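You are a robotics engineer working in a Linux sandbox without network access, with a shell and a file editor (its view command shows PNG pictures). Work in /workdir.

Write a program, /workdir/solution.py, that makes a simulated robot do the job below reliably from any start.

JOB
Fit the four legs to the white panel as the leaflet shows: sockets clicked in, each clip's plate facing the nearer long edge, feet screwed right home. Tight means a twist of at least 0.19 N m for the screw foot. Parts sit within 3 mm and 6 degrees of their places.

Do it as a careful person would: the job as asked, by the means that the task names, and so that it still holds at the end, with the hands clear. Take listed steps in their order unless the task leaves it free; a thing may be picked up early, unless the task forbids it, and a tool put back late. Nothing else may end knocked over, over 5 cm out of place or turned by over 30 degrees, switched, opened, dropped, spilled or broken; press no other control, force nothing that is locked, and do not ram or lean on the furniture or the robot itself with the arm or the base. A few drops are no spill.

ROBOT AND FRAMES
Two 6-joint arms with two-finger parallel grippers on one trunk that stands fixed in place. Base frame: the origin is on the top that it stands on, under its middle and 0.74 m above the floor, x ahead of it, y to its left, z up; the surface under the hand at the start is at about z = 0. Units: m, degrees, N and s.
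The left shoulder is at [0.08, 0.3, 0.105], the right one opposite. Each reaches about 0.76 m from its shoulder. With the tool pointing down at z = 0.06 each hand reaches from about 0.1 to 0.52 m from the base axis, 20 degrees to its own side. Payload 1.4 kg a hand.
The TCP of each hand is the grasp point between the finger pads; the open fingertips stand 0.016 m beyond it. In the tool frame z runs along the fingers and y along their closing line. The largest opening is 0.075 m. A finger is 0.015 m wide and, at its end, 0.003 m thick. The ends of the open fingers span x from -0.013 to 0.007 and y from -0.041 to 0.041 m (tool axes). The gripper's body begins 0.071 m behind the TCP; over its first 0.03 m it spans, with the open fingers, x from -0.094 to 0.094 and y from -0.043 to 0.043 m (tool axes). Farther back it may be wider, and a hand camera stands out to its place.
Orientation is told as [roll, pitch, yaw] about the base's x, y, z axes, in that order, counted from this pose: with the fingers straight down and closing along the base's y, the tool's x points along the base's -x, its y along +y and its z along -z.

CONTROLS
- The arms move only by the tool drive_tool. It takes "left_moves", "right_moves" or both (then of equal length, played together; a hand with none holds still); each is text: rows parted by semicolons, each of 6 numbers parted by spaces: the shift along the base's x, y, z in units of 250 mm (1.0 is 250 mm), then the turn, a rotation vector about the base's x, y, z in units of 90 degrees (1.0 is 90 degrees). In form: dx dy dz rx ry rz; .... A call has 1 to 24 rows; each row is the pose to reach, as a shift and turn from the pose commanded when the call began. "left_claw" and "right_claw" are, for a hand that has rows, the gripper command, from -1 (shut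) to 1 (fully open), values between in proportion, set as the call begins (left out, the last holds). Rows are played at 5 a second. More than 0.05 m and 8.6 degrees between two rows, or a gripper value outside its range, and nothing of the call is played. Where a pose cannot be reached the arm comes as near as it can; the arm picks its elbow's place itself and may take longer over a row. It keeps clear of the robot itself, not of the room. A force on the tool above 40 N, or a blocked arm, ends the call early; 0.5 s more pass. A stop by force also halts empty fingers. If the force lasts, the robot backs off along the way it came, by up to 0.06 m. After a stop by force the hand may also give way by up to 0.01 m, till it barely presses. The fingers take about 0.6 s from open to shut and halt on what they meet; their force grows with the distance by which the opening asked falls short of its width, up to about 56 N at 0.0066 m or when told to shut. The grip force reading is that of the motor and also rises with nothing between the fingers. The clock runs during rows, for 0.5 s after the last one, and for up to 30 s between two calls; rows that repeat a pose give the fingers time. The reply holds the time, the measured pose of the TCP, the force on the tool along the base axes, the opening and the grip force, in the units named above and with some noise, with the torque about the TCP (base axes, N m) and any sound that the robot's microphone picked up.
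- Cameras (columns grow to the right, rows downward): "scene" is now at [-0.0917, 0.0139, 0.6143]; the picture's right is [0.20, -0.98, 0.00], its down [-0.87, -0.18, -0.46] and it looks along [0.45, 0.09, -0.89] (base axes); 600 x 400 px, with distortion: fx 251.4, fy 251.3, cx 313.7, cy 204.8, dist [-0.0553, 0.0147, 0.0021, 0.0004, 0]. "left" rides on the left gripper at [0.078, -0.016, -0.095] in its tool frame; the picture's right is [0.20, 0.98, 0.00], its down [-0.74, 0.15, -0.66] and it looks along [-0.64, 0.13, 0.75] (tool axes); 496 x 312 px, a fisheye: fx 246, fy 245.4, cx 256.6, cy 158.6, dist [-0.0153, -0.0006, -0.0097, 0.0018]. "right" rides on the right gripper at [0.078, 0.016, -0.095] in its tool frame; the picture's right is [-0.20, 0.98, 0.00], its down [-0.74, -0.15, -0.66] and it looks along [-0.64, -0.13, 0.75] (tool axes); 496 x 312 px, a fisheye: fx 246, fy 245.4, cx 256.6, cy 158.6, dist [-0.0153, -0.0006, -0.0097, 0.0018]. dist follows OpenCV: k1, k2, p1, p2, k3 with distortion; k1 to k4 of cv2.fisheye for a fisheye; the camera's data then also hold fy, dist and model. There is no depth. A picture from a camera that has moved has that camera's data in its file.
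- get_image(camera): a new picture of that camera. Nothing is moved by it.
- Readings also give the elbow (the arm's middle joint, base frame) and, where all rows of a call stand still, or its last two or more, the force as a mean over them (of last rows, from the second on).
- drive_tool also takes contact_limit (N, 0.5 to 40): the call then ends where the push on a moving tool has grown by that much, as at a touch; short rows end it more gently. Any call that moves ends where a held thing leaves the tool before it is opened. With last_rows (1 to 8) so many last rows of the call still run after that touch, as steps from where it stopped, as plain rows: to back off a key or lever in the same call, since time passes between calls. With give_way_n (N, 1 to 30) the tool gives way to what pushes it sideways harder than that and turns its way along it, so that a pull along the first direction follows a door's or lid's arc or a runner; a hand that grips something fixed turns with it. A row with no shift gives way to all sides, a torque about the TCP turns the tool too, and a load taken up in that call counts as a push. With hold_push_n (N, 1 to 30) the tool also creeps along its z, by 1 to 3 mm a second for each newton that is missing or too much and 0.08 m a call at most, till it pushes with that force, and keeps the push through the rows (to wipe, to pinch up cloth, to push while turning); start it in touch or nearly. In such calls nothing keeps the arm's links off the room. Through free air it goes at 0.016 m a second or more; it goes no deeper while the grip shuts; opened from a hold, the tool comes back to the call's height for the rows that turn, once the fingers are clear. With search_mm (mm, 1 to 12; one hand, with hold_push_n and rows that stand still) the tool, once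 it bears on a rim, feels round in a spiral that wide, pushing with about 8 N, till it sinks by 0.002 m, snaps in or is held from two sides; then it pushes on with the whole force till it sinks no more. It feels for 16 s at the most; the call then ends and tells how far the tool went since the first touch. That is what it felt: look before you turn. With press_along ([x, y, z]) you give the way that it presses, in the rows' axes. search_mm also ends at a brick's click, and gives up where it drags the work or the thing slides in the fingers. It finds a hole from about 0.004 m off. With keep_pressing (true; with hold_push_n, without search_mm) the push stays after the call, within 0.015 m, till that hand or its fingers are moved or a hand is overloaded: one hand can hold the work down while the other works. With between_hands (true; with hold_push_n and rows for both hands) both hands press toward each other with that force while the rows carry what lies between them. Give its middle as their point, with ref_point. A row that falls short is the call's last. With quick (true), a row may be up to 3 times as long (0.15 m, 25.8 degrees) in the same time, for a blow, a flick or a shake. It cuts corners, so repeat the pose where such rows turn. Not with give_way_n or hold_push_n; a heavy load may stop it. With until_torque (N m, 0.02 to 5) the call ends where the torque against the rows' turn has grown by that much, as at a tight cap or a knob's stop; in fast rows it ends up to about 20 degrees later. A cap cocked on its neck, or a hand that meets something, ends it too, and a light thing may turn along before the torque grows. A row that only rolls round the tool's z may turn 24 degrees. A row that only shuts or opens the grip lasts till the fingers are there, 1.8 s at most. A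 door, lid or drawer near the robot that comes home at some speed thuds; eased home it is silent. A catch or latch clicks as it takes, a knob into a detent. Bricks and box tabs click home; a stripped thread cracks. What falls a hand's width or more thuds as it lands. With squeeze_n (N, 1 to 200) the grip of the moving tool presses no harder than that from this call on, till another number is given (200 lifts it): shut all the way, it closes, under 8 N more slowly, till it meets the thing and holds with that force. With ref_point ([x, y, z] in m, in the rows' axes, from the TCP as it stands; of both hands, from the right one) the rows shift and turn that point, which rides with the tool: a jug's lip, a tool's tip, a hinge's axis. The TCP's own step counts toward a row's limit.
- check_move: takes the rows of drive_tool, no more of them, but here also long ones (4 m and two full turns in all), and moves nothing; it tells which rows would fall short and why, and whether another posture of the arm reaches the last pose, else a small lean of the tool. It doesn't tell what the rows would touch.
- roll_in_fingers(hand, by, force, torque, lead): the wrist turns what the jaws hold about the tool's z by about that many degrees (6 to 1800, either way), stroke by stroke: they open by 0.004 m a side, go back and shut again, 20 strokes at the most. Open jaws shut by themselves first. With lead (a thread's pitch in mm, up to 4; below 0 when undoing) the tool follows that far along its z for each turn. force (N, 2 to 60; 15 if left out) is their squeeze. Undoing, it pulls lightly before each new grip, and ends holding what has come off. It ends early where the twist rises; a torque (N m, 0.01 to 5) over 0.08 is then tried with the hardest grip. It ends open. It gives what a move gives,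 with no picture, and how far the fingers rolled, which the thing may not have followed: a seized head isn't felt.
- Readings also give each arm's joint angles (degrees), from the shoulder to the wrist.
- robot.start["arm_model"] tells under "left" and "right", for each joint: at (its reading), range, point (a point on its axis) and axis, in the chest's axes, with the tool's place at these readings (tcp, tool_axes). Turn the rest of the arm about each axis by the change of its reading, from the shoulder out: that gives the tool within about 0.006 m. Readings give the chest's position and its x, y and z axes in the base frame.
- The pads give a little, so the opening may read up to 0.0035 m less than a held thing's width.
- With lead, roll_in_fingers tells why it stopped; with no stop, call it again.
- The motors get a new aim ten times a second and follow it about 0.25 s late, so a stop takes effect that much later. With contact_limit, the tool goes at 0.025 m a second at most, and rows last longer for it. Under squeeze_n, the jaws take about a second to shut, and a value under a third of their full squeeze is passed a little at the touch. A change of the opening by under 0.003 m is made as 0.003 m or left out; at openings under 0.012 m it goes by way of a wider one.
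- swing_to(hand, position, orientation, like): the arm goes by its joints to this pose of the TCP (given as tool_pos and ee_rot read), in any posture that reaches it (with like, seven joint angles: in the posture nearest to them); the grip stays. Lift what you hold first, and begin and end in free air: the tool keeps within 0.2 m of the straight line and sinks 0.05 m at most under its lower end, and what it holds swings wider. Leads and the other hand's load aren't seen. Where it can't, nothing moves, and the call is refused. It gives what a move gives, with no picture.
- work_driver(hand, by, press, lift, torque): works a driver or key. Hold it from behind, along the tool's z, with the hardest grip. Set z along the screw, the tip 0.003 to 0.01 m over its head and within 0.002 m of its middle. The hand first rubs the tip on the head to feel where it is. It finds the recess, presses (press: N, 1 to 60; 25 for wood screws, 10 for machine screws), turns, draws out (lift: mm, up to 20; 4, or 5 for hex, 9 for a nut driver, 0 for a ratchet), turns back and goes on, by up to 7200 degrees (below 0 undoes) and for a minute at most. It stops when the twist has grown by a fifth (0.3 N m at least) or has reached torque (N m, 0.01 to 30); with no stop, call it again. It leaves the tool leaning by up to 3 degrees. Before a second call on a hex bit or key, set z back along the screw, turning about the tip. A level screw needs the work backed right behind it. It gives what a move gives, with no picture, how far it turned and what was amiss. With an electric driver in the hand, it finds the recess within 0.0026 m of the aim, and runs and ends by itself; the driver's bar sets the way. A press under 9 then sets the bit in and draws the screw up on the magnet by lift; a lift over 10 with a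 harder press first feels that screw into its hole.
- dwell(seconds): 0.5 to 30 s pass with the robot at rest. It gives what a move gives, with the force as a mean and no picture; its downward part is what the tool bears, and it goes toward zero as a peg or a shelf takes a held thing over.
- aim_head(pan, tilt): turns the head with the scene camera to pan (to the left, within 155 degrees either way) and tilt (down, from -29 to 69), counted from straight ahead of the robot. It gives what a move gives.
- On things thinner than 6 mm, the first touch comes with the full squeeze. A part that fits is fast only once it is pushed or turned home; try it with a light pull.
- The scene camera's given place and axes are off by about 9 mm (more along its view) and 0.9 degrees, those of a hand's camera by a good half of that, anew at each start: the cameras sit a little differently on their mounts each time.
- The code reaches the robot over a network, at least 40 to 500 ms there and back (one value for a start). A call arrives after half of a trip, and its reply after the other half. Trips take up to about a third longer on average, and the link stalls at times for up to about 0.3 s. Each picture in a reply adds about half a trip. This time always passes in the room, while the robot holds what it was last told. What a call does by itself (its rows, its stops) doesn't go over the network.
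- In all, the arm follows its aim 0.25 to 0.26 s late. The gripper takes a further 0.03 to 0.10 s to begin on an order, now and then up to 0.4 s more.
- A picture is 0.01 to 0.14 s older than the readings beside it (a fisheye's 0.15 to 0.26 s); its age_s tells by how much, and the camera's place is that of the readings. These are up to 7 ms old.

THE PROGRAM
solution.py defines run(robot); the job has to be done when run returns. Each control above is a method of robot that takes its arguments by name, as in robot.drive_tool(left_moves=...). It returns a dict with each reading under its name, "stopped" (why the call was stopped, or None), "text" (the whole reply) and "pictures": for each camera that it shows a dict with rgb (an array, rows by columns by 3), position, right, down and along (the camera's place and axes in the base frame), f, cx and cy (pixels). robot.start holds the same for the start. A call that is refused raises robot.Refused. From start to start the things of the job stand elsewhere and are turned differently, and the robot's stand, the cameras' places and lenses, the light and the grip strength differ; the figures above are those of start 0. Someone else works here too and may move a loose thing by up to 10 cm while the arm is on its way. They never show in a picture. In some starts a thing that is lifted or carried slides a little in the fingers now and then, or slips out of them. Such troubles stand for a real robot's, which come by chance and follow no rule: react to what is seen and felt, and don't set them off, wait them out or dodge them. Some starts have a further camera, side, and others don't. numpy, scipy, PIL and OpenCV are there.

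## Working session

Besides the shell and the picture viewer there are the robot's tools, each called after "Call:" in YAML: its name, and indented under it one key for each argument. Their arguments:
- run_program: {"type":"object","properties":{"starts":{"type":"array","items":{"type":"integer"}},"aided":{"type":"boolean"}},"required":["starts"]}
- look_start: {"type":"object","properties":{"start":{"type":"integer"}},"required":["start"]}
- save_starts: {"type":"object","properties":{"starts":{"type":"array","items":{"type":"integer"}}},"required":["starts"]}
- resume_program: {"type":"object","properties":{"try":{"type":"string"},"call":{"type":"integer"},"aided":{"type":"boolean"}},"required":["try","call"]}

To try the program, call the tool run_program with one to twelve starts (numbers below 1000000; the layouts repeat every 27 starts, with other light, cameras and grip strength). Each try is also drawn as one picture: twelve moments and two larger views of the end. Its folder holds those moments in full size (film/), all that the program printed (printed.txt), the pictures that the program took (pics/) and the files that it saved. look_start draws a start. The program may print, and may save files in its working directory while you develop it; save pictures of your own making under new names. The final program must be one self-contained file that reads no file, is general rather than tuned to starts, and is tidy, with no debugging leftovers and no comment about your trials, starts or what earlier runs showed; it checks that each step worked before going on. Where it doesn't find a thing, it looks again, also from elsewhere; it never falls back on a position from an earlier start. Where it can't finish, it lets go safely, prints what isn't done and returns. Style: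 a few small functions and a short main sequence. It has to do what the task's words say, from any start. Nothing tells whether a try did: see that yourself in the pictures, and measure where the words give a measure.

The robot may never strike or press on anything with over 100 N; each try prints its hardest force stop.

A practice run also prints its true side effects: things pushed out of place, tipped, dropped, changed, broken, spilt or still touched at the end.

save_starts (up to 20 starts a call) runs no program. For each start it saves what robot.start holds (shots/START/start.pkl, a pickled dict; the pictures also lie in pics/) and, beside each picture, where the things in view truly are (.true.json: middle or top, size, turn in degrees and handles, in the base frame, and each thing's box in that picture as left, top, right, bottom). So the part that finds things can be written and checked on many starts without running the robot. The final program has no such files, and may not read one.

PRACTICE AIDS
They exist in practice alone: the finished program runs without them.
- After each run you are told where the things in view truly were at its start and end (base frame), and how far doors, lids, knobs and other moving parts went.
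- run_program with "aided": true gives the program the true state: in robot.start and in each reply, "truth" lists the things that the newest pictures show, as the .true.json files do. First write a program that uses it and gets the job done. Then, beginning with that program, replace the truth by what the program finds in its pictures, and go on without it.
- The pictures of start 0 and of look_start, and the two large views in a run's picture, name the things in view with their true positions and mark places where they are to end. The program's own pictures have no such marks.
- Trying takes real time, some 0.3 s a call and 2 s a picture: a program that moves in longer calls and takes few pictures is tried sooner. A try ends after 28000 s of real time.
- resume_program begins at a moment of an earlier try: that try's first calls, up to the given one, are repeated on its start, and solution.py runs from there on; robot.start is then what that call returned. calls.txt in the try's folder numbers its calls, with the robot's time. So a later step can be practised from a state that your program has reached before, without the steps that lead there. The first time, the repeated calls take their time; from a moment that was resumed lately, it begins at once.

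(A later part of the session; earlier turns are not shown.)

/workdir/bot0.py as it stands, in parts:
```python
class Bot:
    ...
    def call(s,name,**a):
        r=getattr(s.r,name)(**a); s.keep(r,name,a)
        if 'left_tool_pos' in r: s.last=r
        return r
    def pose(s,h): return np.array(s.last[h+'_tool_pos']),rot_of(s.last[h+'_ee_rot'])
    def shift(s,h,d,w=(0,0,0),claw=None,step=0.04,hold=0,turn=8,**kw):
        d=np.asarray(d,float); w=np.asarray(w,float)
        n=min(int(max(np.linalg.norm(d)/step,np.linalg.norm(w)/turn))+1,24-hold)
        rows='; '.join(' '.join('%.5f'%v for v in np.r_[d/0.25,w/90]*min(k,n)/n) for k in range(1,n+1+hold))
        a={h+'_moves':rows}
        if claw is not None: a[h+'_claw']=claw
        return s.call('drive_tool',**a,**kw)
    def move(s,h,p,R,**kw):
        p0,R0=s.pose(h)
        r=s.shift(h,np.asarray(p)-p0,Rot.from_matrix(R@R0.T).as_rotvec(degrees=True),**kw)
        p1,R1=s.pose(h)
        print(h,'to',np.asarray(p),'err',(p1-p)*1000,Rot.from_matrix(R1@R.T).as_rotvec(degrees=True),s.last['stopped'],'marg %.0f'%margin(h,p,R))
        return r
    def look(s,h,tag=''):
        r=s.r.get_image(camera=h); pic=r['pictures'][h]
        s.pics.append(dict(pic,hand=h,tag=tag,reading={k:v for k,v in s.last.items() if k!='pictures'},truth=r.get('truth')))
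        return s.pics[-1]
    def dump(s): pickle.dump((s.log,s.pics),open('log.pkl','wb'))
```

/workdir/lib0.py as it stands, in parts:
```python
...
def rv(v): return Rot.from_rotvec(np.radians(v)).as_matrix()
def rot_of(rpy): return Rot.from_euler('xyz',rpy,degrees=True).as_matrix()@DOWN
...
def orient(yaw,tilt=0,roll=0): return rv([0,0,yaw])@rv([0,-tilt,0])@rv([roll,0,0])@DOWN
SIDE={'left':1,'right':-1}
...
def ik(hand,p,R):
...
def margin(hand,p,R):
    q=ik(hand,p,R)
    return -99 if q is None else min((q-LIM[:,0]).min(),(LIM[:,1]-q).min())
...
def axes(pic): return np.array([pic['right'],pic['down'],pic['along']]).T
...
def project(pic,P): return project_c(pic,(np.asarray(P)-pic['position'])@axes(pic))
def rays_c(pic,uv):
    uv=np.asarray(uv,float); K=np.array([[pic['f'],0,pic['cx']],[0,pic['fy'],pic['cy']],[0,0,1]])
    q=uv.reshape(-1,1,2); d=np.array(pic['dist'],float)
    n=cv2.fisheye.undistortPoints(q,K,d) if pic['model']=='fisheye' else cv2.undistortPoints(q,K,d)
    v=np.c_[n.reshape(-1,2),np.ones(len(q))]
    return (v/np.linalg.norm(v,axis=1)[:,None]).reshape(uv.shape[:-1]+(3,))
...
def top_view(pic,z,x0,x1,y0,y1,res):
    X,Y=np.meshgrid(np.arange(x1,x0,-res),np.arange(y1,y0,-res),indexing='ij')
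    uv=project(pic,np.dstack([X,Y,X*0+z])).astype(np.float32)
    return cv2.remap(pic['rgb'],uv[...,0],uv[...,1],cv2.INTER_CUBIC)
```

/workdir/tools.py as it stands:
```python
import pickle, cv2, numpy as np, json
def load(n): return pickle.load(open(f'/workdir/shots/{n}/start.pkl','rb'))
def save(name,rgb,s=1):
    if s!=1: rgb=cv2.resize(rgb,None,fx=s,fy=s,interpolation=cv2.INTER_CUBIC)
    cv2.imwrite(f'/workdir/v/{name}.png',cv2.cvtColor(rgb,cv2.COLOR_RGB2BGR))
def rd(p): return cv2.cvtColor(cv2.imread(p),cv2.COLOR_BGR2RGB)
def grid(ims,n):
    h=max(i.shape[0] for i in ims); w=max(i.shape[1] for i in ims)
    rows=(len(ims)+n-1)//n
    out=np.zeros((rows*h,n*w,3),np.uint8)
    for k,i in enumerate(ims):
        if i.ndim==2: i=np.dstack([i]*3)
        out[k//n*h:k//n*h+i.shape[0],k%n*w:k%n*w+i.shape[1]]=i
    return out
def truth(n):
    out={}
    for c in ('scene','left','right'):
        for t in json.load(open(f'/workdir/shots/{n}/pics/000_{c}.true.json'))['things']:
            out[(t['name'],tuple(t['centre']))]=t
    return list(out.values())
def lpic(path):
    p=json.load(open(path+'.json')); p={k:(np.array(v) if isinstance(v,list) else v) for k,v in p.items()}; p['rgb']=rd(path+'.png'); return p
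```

View /workdir/v/a.png

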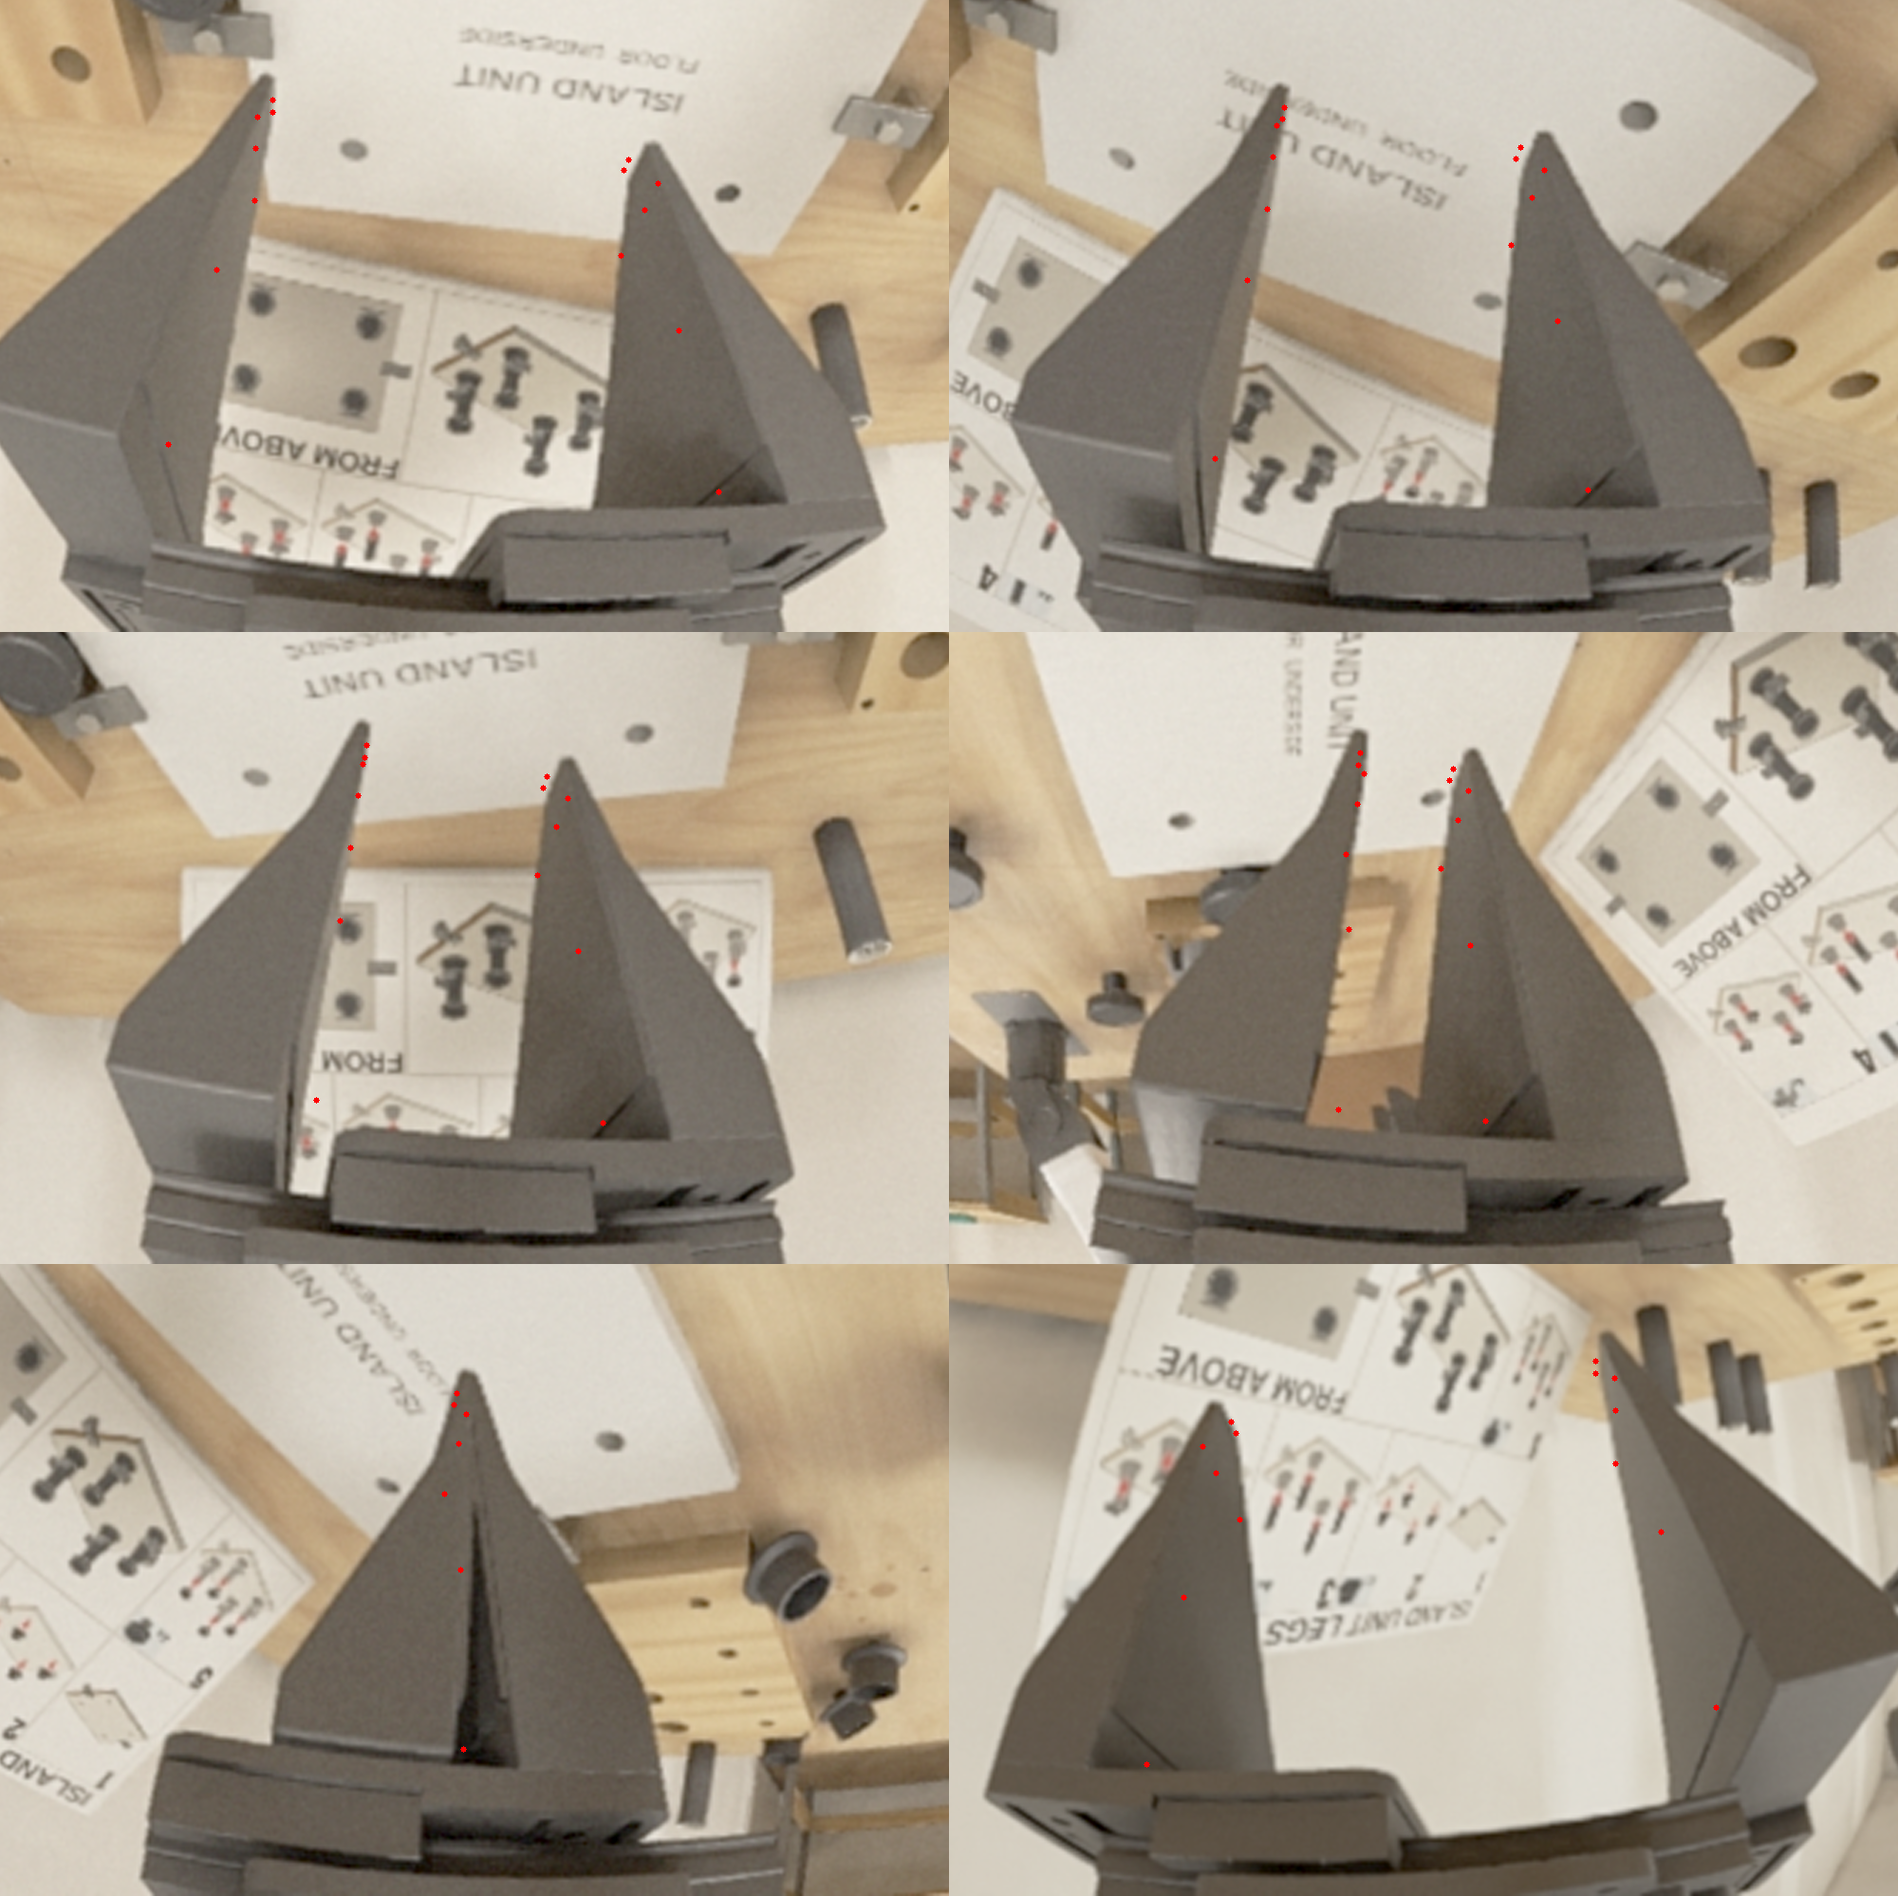

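```bash
cd /workdir; cat >> lib0.py <<'E'
PTS=np.array([[0,0,0],[0.02,0,0],[0.02,0,0.264],[-0.04,0,0.509],[-0.04,0,0.583],[-0.04,0,0.583]])
AX=np.array([[0,0,1.],[0,1,0],[0,1,0],[0,1,0],[1,0,0],[0,0,1]])
def fk(hand,q):
    R=np.eye(3); t=np.array([0.06,0.3*SIDE[hand],0.105])
    for p,a,x in zip(PTS,AX,q):
        Q=rv(a*x); t=t+R@(p-Q@p); R=R@Q
    return t+R@[0.004,0,0.7493],R
E
cat > exp3.py <<'E'
LOG=open('log.txt','w')
def print(*a): LOG.write(' '.join(str(x) for x in a)+'\n'); LOG.flush()
W=np.array([.2,.35,.5,.3,.3,.3])
def run(robot):
    b=Bot(robot); rng=np.random.default_rng(1); h='left'
    try:
        cmd=ik(h,*b.pose(h))
        def to(q,hold=0):
            nonlocal cmd
            p0,R0=fk(h,cmd); p,R=fk(h,q); b.shift(h,p-p0,Rot.from_matrix(R@R0.T).as_rotvec(degrees=True),hold=hold); cmd=q.copy()
        for trial in range(12):
            while True:
                p=rng.uniform([0.25,0.0,0.13],[0.42,0.3,0.16]); R=orient(np.degrees(np.arctan2(p[1]-0.3,p[0]-0.06)),rng.uniform(15,30))
                if margin(h,p,R)>4: break
            qt=ik(h,p,R); to(ik(h,p+[0,0,0.02],R)); out=[]
            prev=None
            for it in range(8):
                q=ik(h,*b.pose(h)); e=qt-q; s=np.sign(e)*(abs(e)>0.06); lead=cmd-q
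                if it==0: new=qt+s*W*0.7
                elif trial%3==0: new=cmd+e
                elif trial%3==1: new=cmd+s*(abs(e)+np.maximum(0,0.6*W-s*lead))
                else: new=cmd+s*(abs(e)*0.8+np.maximum(0,0.3*W-s*lead)+0.08*(abs(q-prev)<0.05))
                prev=q; to(new); out.append(np.linalg.norm(b.pose(h)[0]-p)*1000)
                if trial<3: print('   ',np.round(cmd-qt,2),np.round(ik(h,*b.pose(h))-qt,2))
            b.call('dwell',seconds=3)
            print(trial%3,np.round(out,1),np.round((b.pose(h)[0]-p)*1000,1))
        # hand seen by the other hand
        b.move('right',[0.33,-0.13,0.2],orient(90,45))
        for yaw,tilt,claw in ((0,20,1),(0,20,-1),(-90,20,1),(-135,20,1),(60,20,1)):
            b.move('left',[0.33,0.1,0.14],orient(yaw,tilt),claw=claw,hold=3); b.look('right','hand')
            b.move('right',[0.33,-0.10,0.17],orient(90,60)); b.look('right','hand')
            b.move('right',[0.33,-0.13,0.2],orient(90,45))
        b.move('right',[0.33,-0.2,0.17],orient(20,25))
        b.move('left',[0.35,0.15,0.14],orient(0,25),claw=1)
        b.move('left',[0.50,0.15,0.10],orient(0,40)); b.look('left','leaflet')
        b.move('left',[0.55,0.14,0.10],orient(0,45)); b.look('left','leaflet')
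        b.move('left',[0.35,0.25,0.16],orient(0,25))
        b.move('right',[0.27,-0.17,0.15],orient(20,10))
        for yaw,tilt in ((0,0),(45,10),(90,10),(-60,10),(0,35)):
            R=orient(yaw,tilt); b.move('right',np.array([0.259,-0.17,0.035])-R@[0.012,0,0.045],R); b.look('right','clip')
        for yaw,tilt in ((0,0),(60,30),(100,40)):
            R=orient(yaw,tilt); b.move('right',[0.2,-0.17,0.1],R); b.move('right',np.array([0.174,-0.183,0.03])-R@[0.012,0,0.055],R); b.look('right','foot')
    finally: b.dump()
E
cat lib0.py bot0.py exp3.py > solution.py; python3 -c "
from lib0 import *
from tools import *
save('a',top_view(load(8)['pictures']['scene'],0.0,-0.1,0.8,-0.6,0.9,0.002))"
```

```text
(no output)
```

Call:
run_program:
  starts: [8]
  aided: true

```text
start 8: the program ran to its end; ended at 242 s after 173 calls; force stops 0; side effects: none; picture: runs/006_start8/film.png
truly, at the start (base frame, m): leg tube middle [0.361, 0.748, 0.048], turned 137.0 degrees; plinth clip middle [0.259, -0.095, 0.035], turned -90.0 degrees; leg tube middle [0.531, 0.551, 0.048], turned 33.0 degrees; plinth clip middle [0.259, -0.17, 0.035], turned -90.0 degrees; leg tube middle [0.539, 0.398, 0.048], turned -154.0 degrees; plinth clip middle [0.259, -0.245, 0.035], turned -90.0 degrees; leg tube middle [0.523, 0.631, 0.048], turned -78.0 degrees; plinth clip middle [0.252, -0.321, 0.04], turned 90.0 degrees; leg socket middle [0.206, 0.381, 0.022], turned 178.0 degrees; screw foot middle [0.292, -0.022, 0.019], turned -95.0 degrees; leg socket middle [0.164, 0.533, 0.02], turned -28.0 degrees; screw foot middle [0.117, 0.036, 0.019], turned 131.0 degrees; leg socket middle [0.191, 0.618, 0.02], turned 0.0 degrees; screw foot middle [0.176, -0.41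, 0.019], turned 91.0 degrees; leg socket middle [0.261, 0.689, 0.02], turned -15.0 degrees; screw foot middle [0.174, -0.183, 0.019], turned 13.0 degrees
truly, at the end (base frame, m): leg tube middle [0.361, 0.748, 0.048], turned 137.0 degrees; plinth clip middle [0.259, -0.095, 0.035], turned -90.0 degrees; leg tube middle [0.531, 0.551, 0.048], turned 33.0 degrees; plinth clip middle [0.259, -0.17, 0.035], turned -90.0 degrees; leg tube middle [0.539, 0.398, 0.048], turned -154.0 degrees; plinth clip middle [0.259, -0.245, 0.035], turned -90.0 degrees; leg tube middle [0.523, 0.631, 0.048], turned -78.0 degrees; plinth clip middle [0.252, -0.321, 0.04], turned 90.0 degrees; leg socket middle [0.206, 0.381, 0.022], turned 178.0 degrees; screw foot middle [0.292, -0.022, 0.019], turned -95.0 degrees; leg socket middle [0.164, 0.533, 0.02], turned -28.0 degrees; screw foot middle [0.117, 0.036, 0.019], turned 131.0 degrees; screw foot middle [0.176, -0.41, 0.019], turned 91.0 degrees; screw foot middle [0.174, -0.183, 0.019], turned 13.0 degrees; leaflet middle [0.638, 0.135, 0.133], turned -100.0 degrees
```

```bash
cd /workdir; d=$(ls -d runs/*_start8 | tail -1); echo $d; head -40 $d/log.txt; grep -c marg $d/log.txt;  grep "marg -\|orce" $d/log.txt; python3 -c "
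from cal2 import *
log,pics=pickle.load(open('$d/log.pkl','rb'))
up=lambda i,s=1.3:cv2.resize(np.uint8(255*(i/255.)**0.7)[::-1,::-1],None,fx=s,fy=s,interpolation=cv2.INTER_CUBIC)
save('a',grid([up(p['rgb']) for p in pics if p['tag']=='hand'][:9],3))
save('b',grid([up(p['rgb'][:170,100:400],3) for p in pics if p['tag']=='leaflet'],2))
"
```

```text
runs/006_start8
    [-0.14 -0.25  0.35 -0.21 -0.21  0.  ] [-0.09 -0.14 -0.42  0.79 -0.33 -0.06]
    [-0.05 -0.1   0.77 -1.    0.12  0.06] [-0.03 -0.14  0.31 -0.24 -0.05 -0.09]
    [-0.02  0.03  0.46 -0.76  0.17  0.14] [-0.11 -0.16  0.32 -0.23 -0.04 -0.07]
    [ 0.09  0.19  0.14 -0.53  0.21  0.21] [-0.   -0.16  0.32 -0.23 -0.04 -0.06]
    [ 0.09  0.35 -0.18 -0.3   0.24  0.27] [-0.05 -0.03  0.31 -0.25 -0.06 -0.11]
    [ 0.14  0.38 -0.49 -0.04  0.3   0.38] [-0.05  0.14 -0.   -0.21  0.09  0.15]
    [ 0.19  0.24 -0.49  0.16  0.22  0.22] [-0.05  0.23 -0.14 -0.06 -0.06  0.07]
    [ 0.24  0.01 -0.35  0.22  0.27  0.15] [-0.02  0.22 -0.14 -0.05 -0.05  0.09]
0 [2.6 0.9 1.  0.9 1.3 1.  0.9 0.9] [1.  0.1 0.1]
    [-0.14 -0.24  0.35 -0.21  0.21  0.21] [-0.04 -0.07  0.21  0.19 -0.06  0.11]
    [-0.14  0.21 -0.3  -0.4   0.21 -0.18] [-0.13 -0.09  0.36 -0.13 -0.13 -0.07]
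    [ 0.12  0.3  -0.66  0.18  0.34  0.18] [ 0.06 -0.04  0.03 -0.05  0.07 -0.08]
    [-0.12  0.3  -0.66  0.18 -0.18  0.26] [-0.07 -0.09  0.05 -0.12 -0.11 -0.01]
    [ 0.12  0.38 -0.66  0.3   0.18  0.26] [-0.12 -0.   -0.05 -0.01 -0.13 -0.07]
    [ 0.24  0.38 -0.66  0.3   0.31  0.33] [-0.12 -0.   -0.05 -0.01 -0.13 -0.07]
    [ 0.37  0.38 -0.66  0.3   0.43  0.39] [ 0.13  0.03 -0.06 -0.04  0.03  0.08]
    [-0.12  0.38 -0.66  0.3   0.43 -0.18] [-0.07 -0.02  0.04 -0.08  0.32 -0.21]
1 [1.9 1.6 0.1 0.4 0.5 0.5 0.8 1.5] [-0.2 -1.8  0.5]
    [ 0.14 -0.25  0.35 -0.21  0.21  0.21] [ 0.01  0.22 -0.    0.16  0.06 -0.1 ]
    [ 0.14 -0.5   0.35 -0.33  0.21  0.29] [-0.15  0.31 -0.26  0.32  0.03 -0.16]
    [ 0.26 -0.75  0.56 -0.59  0.21  0.42] [ 0.02  0.18 -0.26  0.15  0.03  0.08]
    [ 0.26 -0.89  0.85 -0.71  0.21 -0.07] [ 0.07 -0.38  0.93 -0.77  0.12  0.04]
    [-0.05  0.03  0.04 -0.06 -0.07 -0.07] [-0.08 -0.37  0.68 -0.34 -0.   -0.01]
    [ 0.04  0.4  -0.51  0.21 -0.07 -0.07] [ 0.03 -0.1  -0.09 -0.04  0.04  0.09]
    [ 0.04  0.49  0.13  0.21 -0.07 -0.15] [-0.02  0.14 -0.04  0.07  0.02  0.05]
    [ 0.04 -0.08  0.13 -0.08 -0.07 -0.15] [ 0.02  0.16 -0.11  0.22  0.02 -0.19]
2 [1.7 1.6 0.5 1.7 1.6 1.3 0.8 0.8] [-0.2  0.1 -0.6]
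0 [4.1 3.1 3.2 3.3 0.8 0.6 0.7 1.1] [ 0.2  0.3 -0.9]
1 [1.1 0.6 1.  0.6 0.5 0.2 0.1 0.4] [0.4 0.3 0.2]
2 [3.4 0.6 1.5 1.6 2.  1.  1.6 1.7] [1.4 0.1 0.9]
0 [4.7 1.8 1.4 1.3 1.3 1.3 1.4 1.1] [ 0.9 -0.2 -0.6]
1 [2.8 2.5 1.1 1.4 1.2 2.2 1.4 1.2] [-0.7 -0.1 -0.8]
2 [0.7 0.9 0.9 1.4 0.8 1.  0.5 0.7] [-0.1 -0.   0.5]
0 [0.9 1.2 1.2 1.4 1.  0.9 1.1 1.2] [ 0.3 -0.6  1.1]
1 [2.1 3.6 2.  0.8 1.3 1.5 1.5 1.5] [-0.2  0.1  1.4]
2 [1.7 1.  0.6 0.4 1.2 1.4 1.4 0.5] [-0.2  0.3  0.4]
right to [ 0.33 -0.13  0.2 ] err [ 3.9 -3.7 -1.6] [-0.2004 -0.0696 -0.7706] None marg 17
left to [0.33 0.1  0.14] err [0.  1.7 2.8] [-0.2815 -0.4    -0.1036] None marg 24
right to [ 0.33 -0.1   0.17] err [1.6 1.4 1.4] [-0.2003  0.0491  0.6865] None marg 32
right to [ 0.33 -0.13  0.2 ] err [-4.4  2.4 -1.8] [ 0.6018  0.3486 -0.2446] None marg 17
33
```

View /workdir/v/a.png

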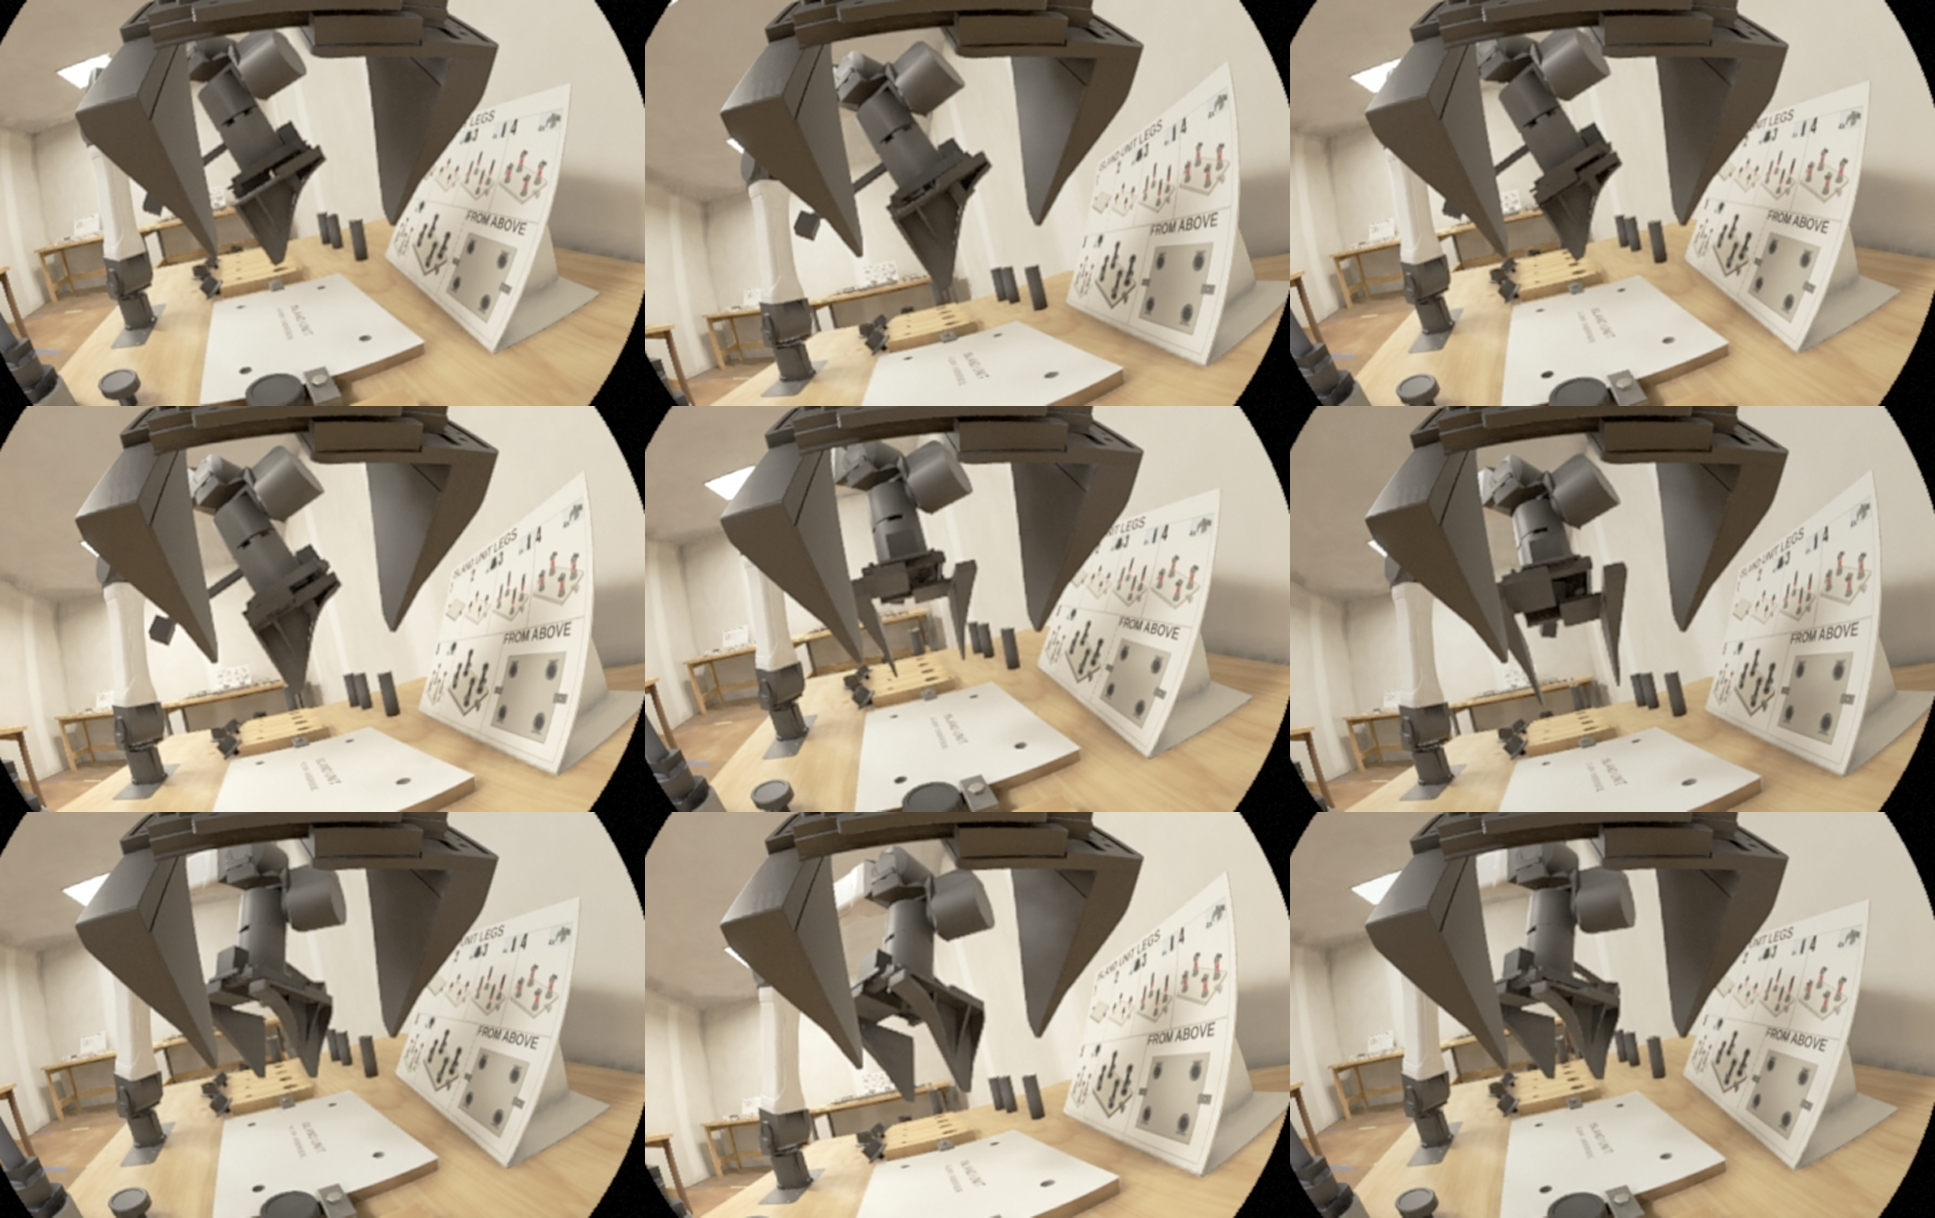

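View /workdir/v/b.png

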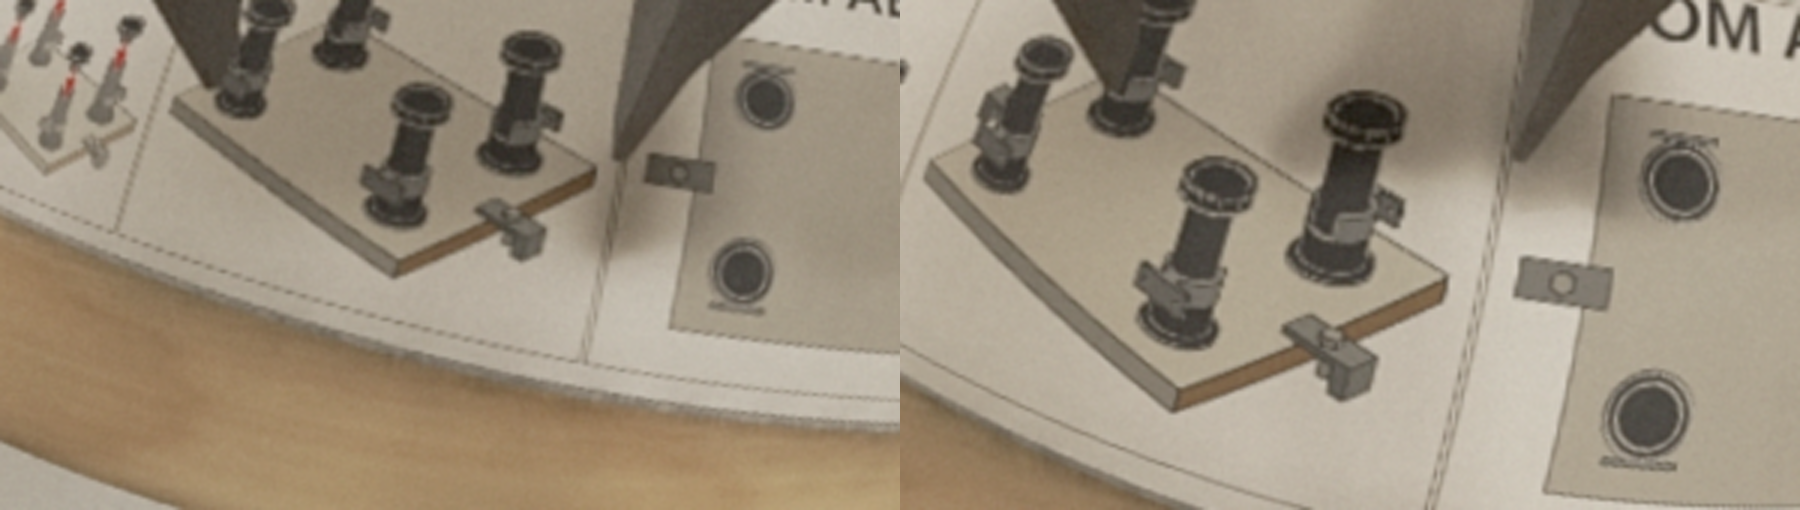

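```bash
cd /workdir; cat > geo1.py <<'E'
from lib0 import *
from tools import *
CAL={'left':(np.array([0.4,-0.1,0.5,-0.7,1.0,2.8]),np.array([2,-2.7,-3.5,-0.2,-0.5,0])),'right':(np.array([0.6,-0.7,3.9-1.45*0,-2,-0.1,5.2])*0+[0.4,0.3,0.5,-1.2,0,5.1],np.array([3.6,-3.1,-7,0.2,-0.7,0.2]))}
def tool(h,r):
    q=ik(h,np.array(r[h+'_tool_pos']),rot_of(r[h+'_ee_rot'])); return fk(h,q+CAL[h][0]),fk(h,q)
def fix(p):
    h=p['hand']; (t,R),(t0,R0)=tool(h,p['reading']); x=CAL[h][1]
    A=R@rv(x[3:])@R0.T@axes(p)
    return dict(p,position=t+R@(R0.T@(p['position']-t0)+x[:3]/1e3),right=A[:,0],down=A[:,1],along=A[:,2])
def plane(p,o,u,v,ur,vr,res,gs=0.02,gam=0.7):
    U,V=np.meshgrid(np.arange(ur[0],ur[1],res),np.arange(vr[0],vr[1],res))
    uv=project(p,o+U[...,None]*u+V[...,None]*v).astype(np.float32)
    im=cv2.remap(np.uint8(255*(p['rgb']/255.)**gam),uv[...,0],uv[...,1],cv2.INTER_CUBIC)
    for a in np.arange(np.ceil(ur[0]/gs)*gs,ur[1],gs):
        for b in np.arange(np.ceil(vr[0]/gs)*gs,vr[1],gs):
            cv2.circle(im,(int((a-ur[0])/res),int((b-vr[0])/res)),2,(0,255,0) if abs(a)<1e-6 or abs(b)<1e-6 else (255,0,0),-1)
    return im
if __name__=='__main__':
    log,pics=pickle.load(open('runs/006_start8/log.pkl','rb')); ims=[]
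    for k,ax,off in ((1,0,-0.04),(3,0,0),(5,1,0.0)):
        p=fix(pics[k]); (t,R),_=tool('left',p['reading']); print((p['position']-t)@R)
        ims.append(plane(p,t+R[:,1-ax]*off,R[:,ax],R[:,2],(-0.13,0.13),(-0.24,0.04),0.0004))
    save('a',grid(ims,3))
    ims=[]
    for p in pics:
        if p['tag'] in('clip','foot'):
            p=fix(p); c=np.array([0.259,-0.17,0.044] if p['tag']=='clip' else [0.174,-0.183,0.038])
            if p['tag']=='clip': ims.append(plane(p,c,np.array([0,-1,0]),np.array([-1,0,0]),(-0.045,0.045),(-0.045,0.045),0.0002,0.01,1))
            else:
                d=p['position']-c; d[2]=0; d/=np.linalg.norm(d); ims.append(plane(p,c,np.cross([0,0,1],d),np.array([0,0,-1]),(-0.045,0.045),(-0.035,0.055),0.0002,0.01))
    save('b',grid(ims,4))
E
python3 geo1.py
```

```text
[ 0.003  -0.3269 -0.0079]
[ 0.0031 -0.3276 -0.0136]
[-0.3048 -0.0079  0.1003]
```

View /workdir/v/a.png

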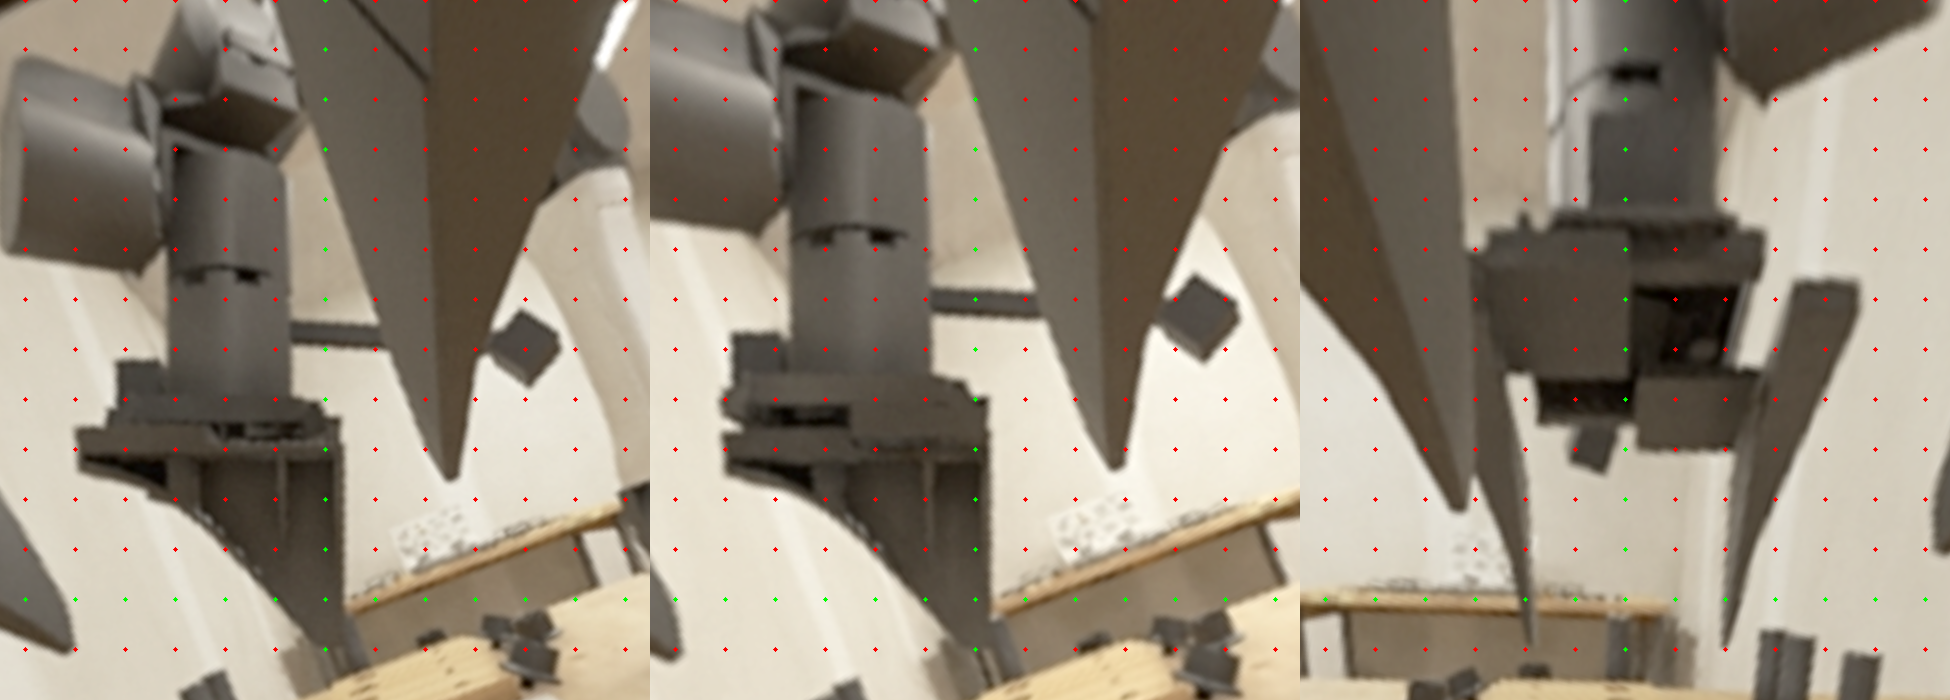

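View /workdir/v/b.png

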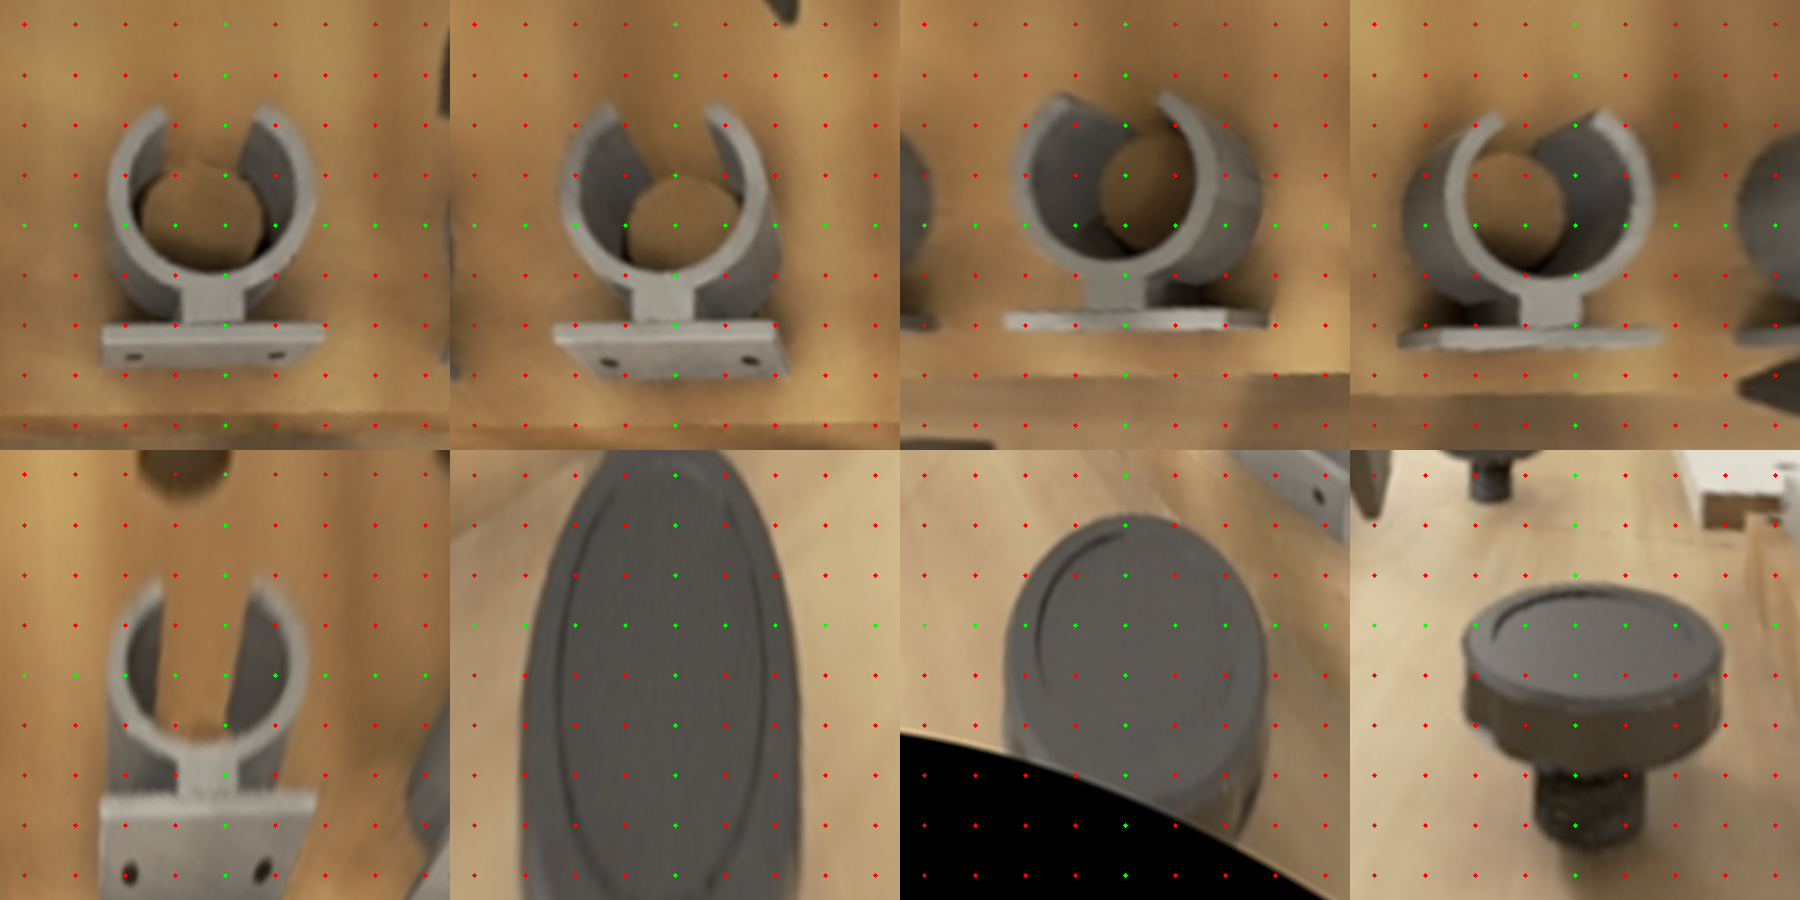

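```bash
cd /workdir; cat > tip1.py <<'E'
from lib0 import *
from tools import *
from scipy import ndimage as ndi
from scipy.optimize import least_squares
def tip(g,guess):
    x0,y0=np.int32(guess)-[35,35]; a=cv2.resize(g[y0:y0+90,x0:x0+70].astype(np.float32),None,fx=4,fy=4,interpolation=cv2.INTER_CUBIC)
    lo,hi=np.percentile(a,15),np.percentile(a[:200],60)
    lab,n=ndi.label(a<(lo+hi)/2); k=np.bincount(lab[-1][lab[-1]>0]).argmax(); v,u=np.nonzero(lab==k)
    top=v.min(); return np.array([u[v<top+8].mean(),top-0.5])/4-0.375+[x0,y0], (v<top+40).sum()/16
NOM={'left':np.array([0.078,-0.016,-0.095]),'right':np.array([0.078,0.016,-0.095])}
res={}
for h in SIDE:
    out=[]
    for n in list(range(29))+[54]:
        s=load(n); p=s['pictures'][h]; t=np.array(s[h+'_tool_pos']); R=rot_of(s[h+'_ee_rot'])
        g=project(p,t+np.array([[0.005,-0.0385,0.017],[0.005,0.0385,0.017]])@R.T)
        (a,na),(b,nb)=tip(p['rgb'][...,0],g[0]),tip(p['rgb'][...,0],g[1])
        if max(na,nb)>85 or min(na,nb)<30: continue
        d=rays_c(p,np.array([a,b]))@axes(p).T@R; c=(p['position']-t)@R
        r=least_squares(lambda x:np.r_[np.cross(x+[0,-0.0385,0]-c,d[0]),np.cross(x+[0,0.0385,0]-c,d[1])]*1e3,np.zeros(3))
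        out.append(np.r_[r.x*1e3,np.linalg.norm(r.fun),c*1e3,na,nb])
    out=np.array(out); print(h,len(out),'mean',out.mean(0),'\n sd',out.std(0),'\n',np.median(out,0))
    s=load(0);p=s['pictures'][h]; print(Rot.from_matrix([rot_of(load(n)[h+'_ee_rot']).T@axes(load(n)['pictures'][h]) for n in range(27)]).mean().as_rotvec(degrees=True))
E
python3 tip1.py
```

```text
left 0 mean nan 
 sd nan 
 nan
[-34.3521 -27.9688  74.6962]
right 3 mean [ 18.8528  -2.9041   6.7181   9.6699  76.8473  15.5745 -94.282   62.3125  80.5417] 
 sd [14.6176  3.4702 11.9959  6.8138  0.5528  0.6697  0.3902 18.9756  1.5532] 
 [ 27.7618  -2.5693   0.9569  13.6933  76.5874  15.4014 -94.5518  67.4375  81.3125]
[-29.5066 -36.2535  96.8188]/workdir/tip1.py:22: RuntimeWarning: Mean of empty slice.
  out=np.array(out); print(h,len(out),'mean',out.mean(0),'\n sd',out.std(0),'\n',np.median(out,0))
numpy/_core/_methods.py:144: RuntimeWarning: invalid value encountered in scalar divide
  ret = ret.dtype.type(ret / rcount)
numpy/_core/_methods.py:222: RuntimeWarning: Degrees of freedom <= 0 for slice
  ret = _var(a, axis=axis, dtype=dtype, out=out, ddof=ddof,
numpy/_core/_methods.py:180: RuntimeWarning: invalid value encountered in divide
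  arrmean = um.true_divide(arrmean, div, out=arrmean,
numpy/_core/_methods.py:214: RuntimeWarning: invalid value encountered in scalar divide
  ret = ret.dtype.type(ret / rcount)
numpy/_core/fromnumeric.py:3860: RuntimeWarning: Mean of empty slice.
  return _methods._mean(a, axis=axis, dtype=dtype,
```

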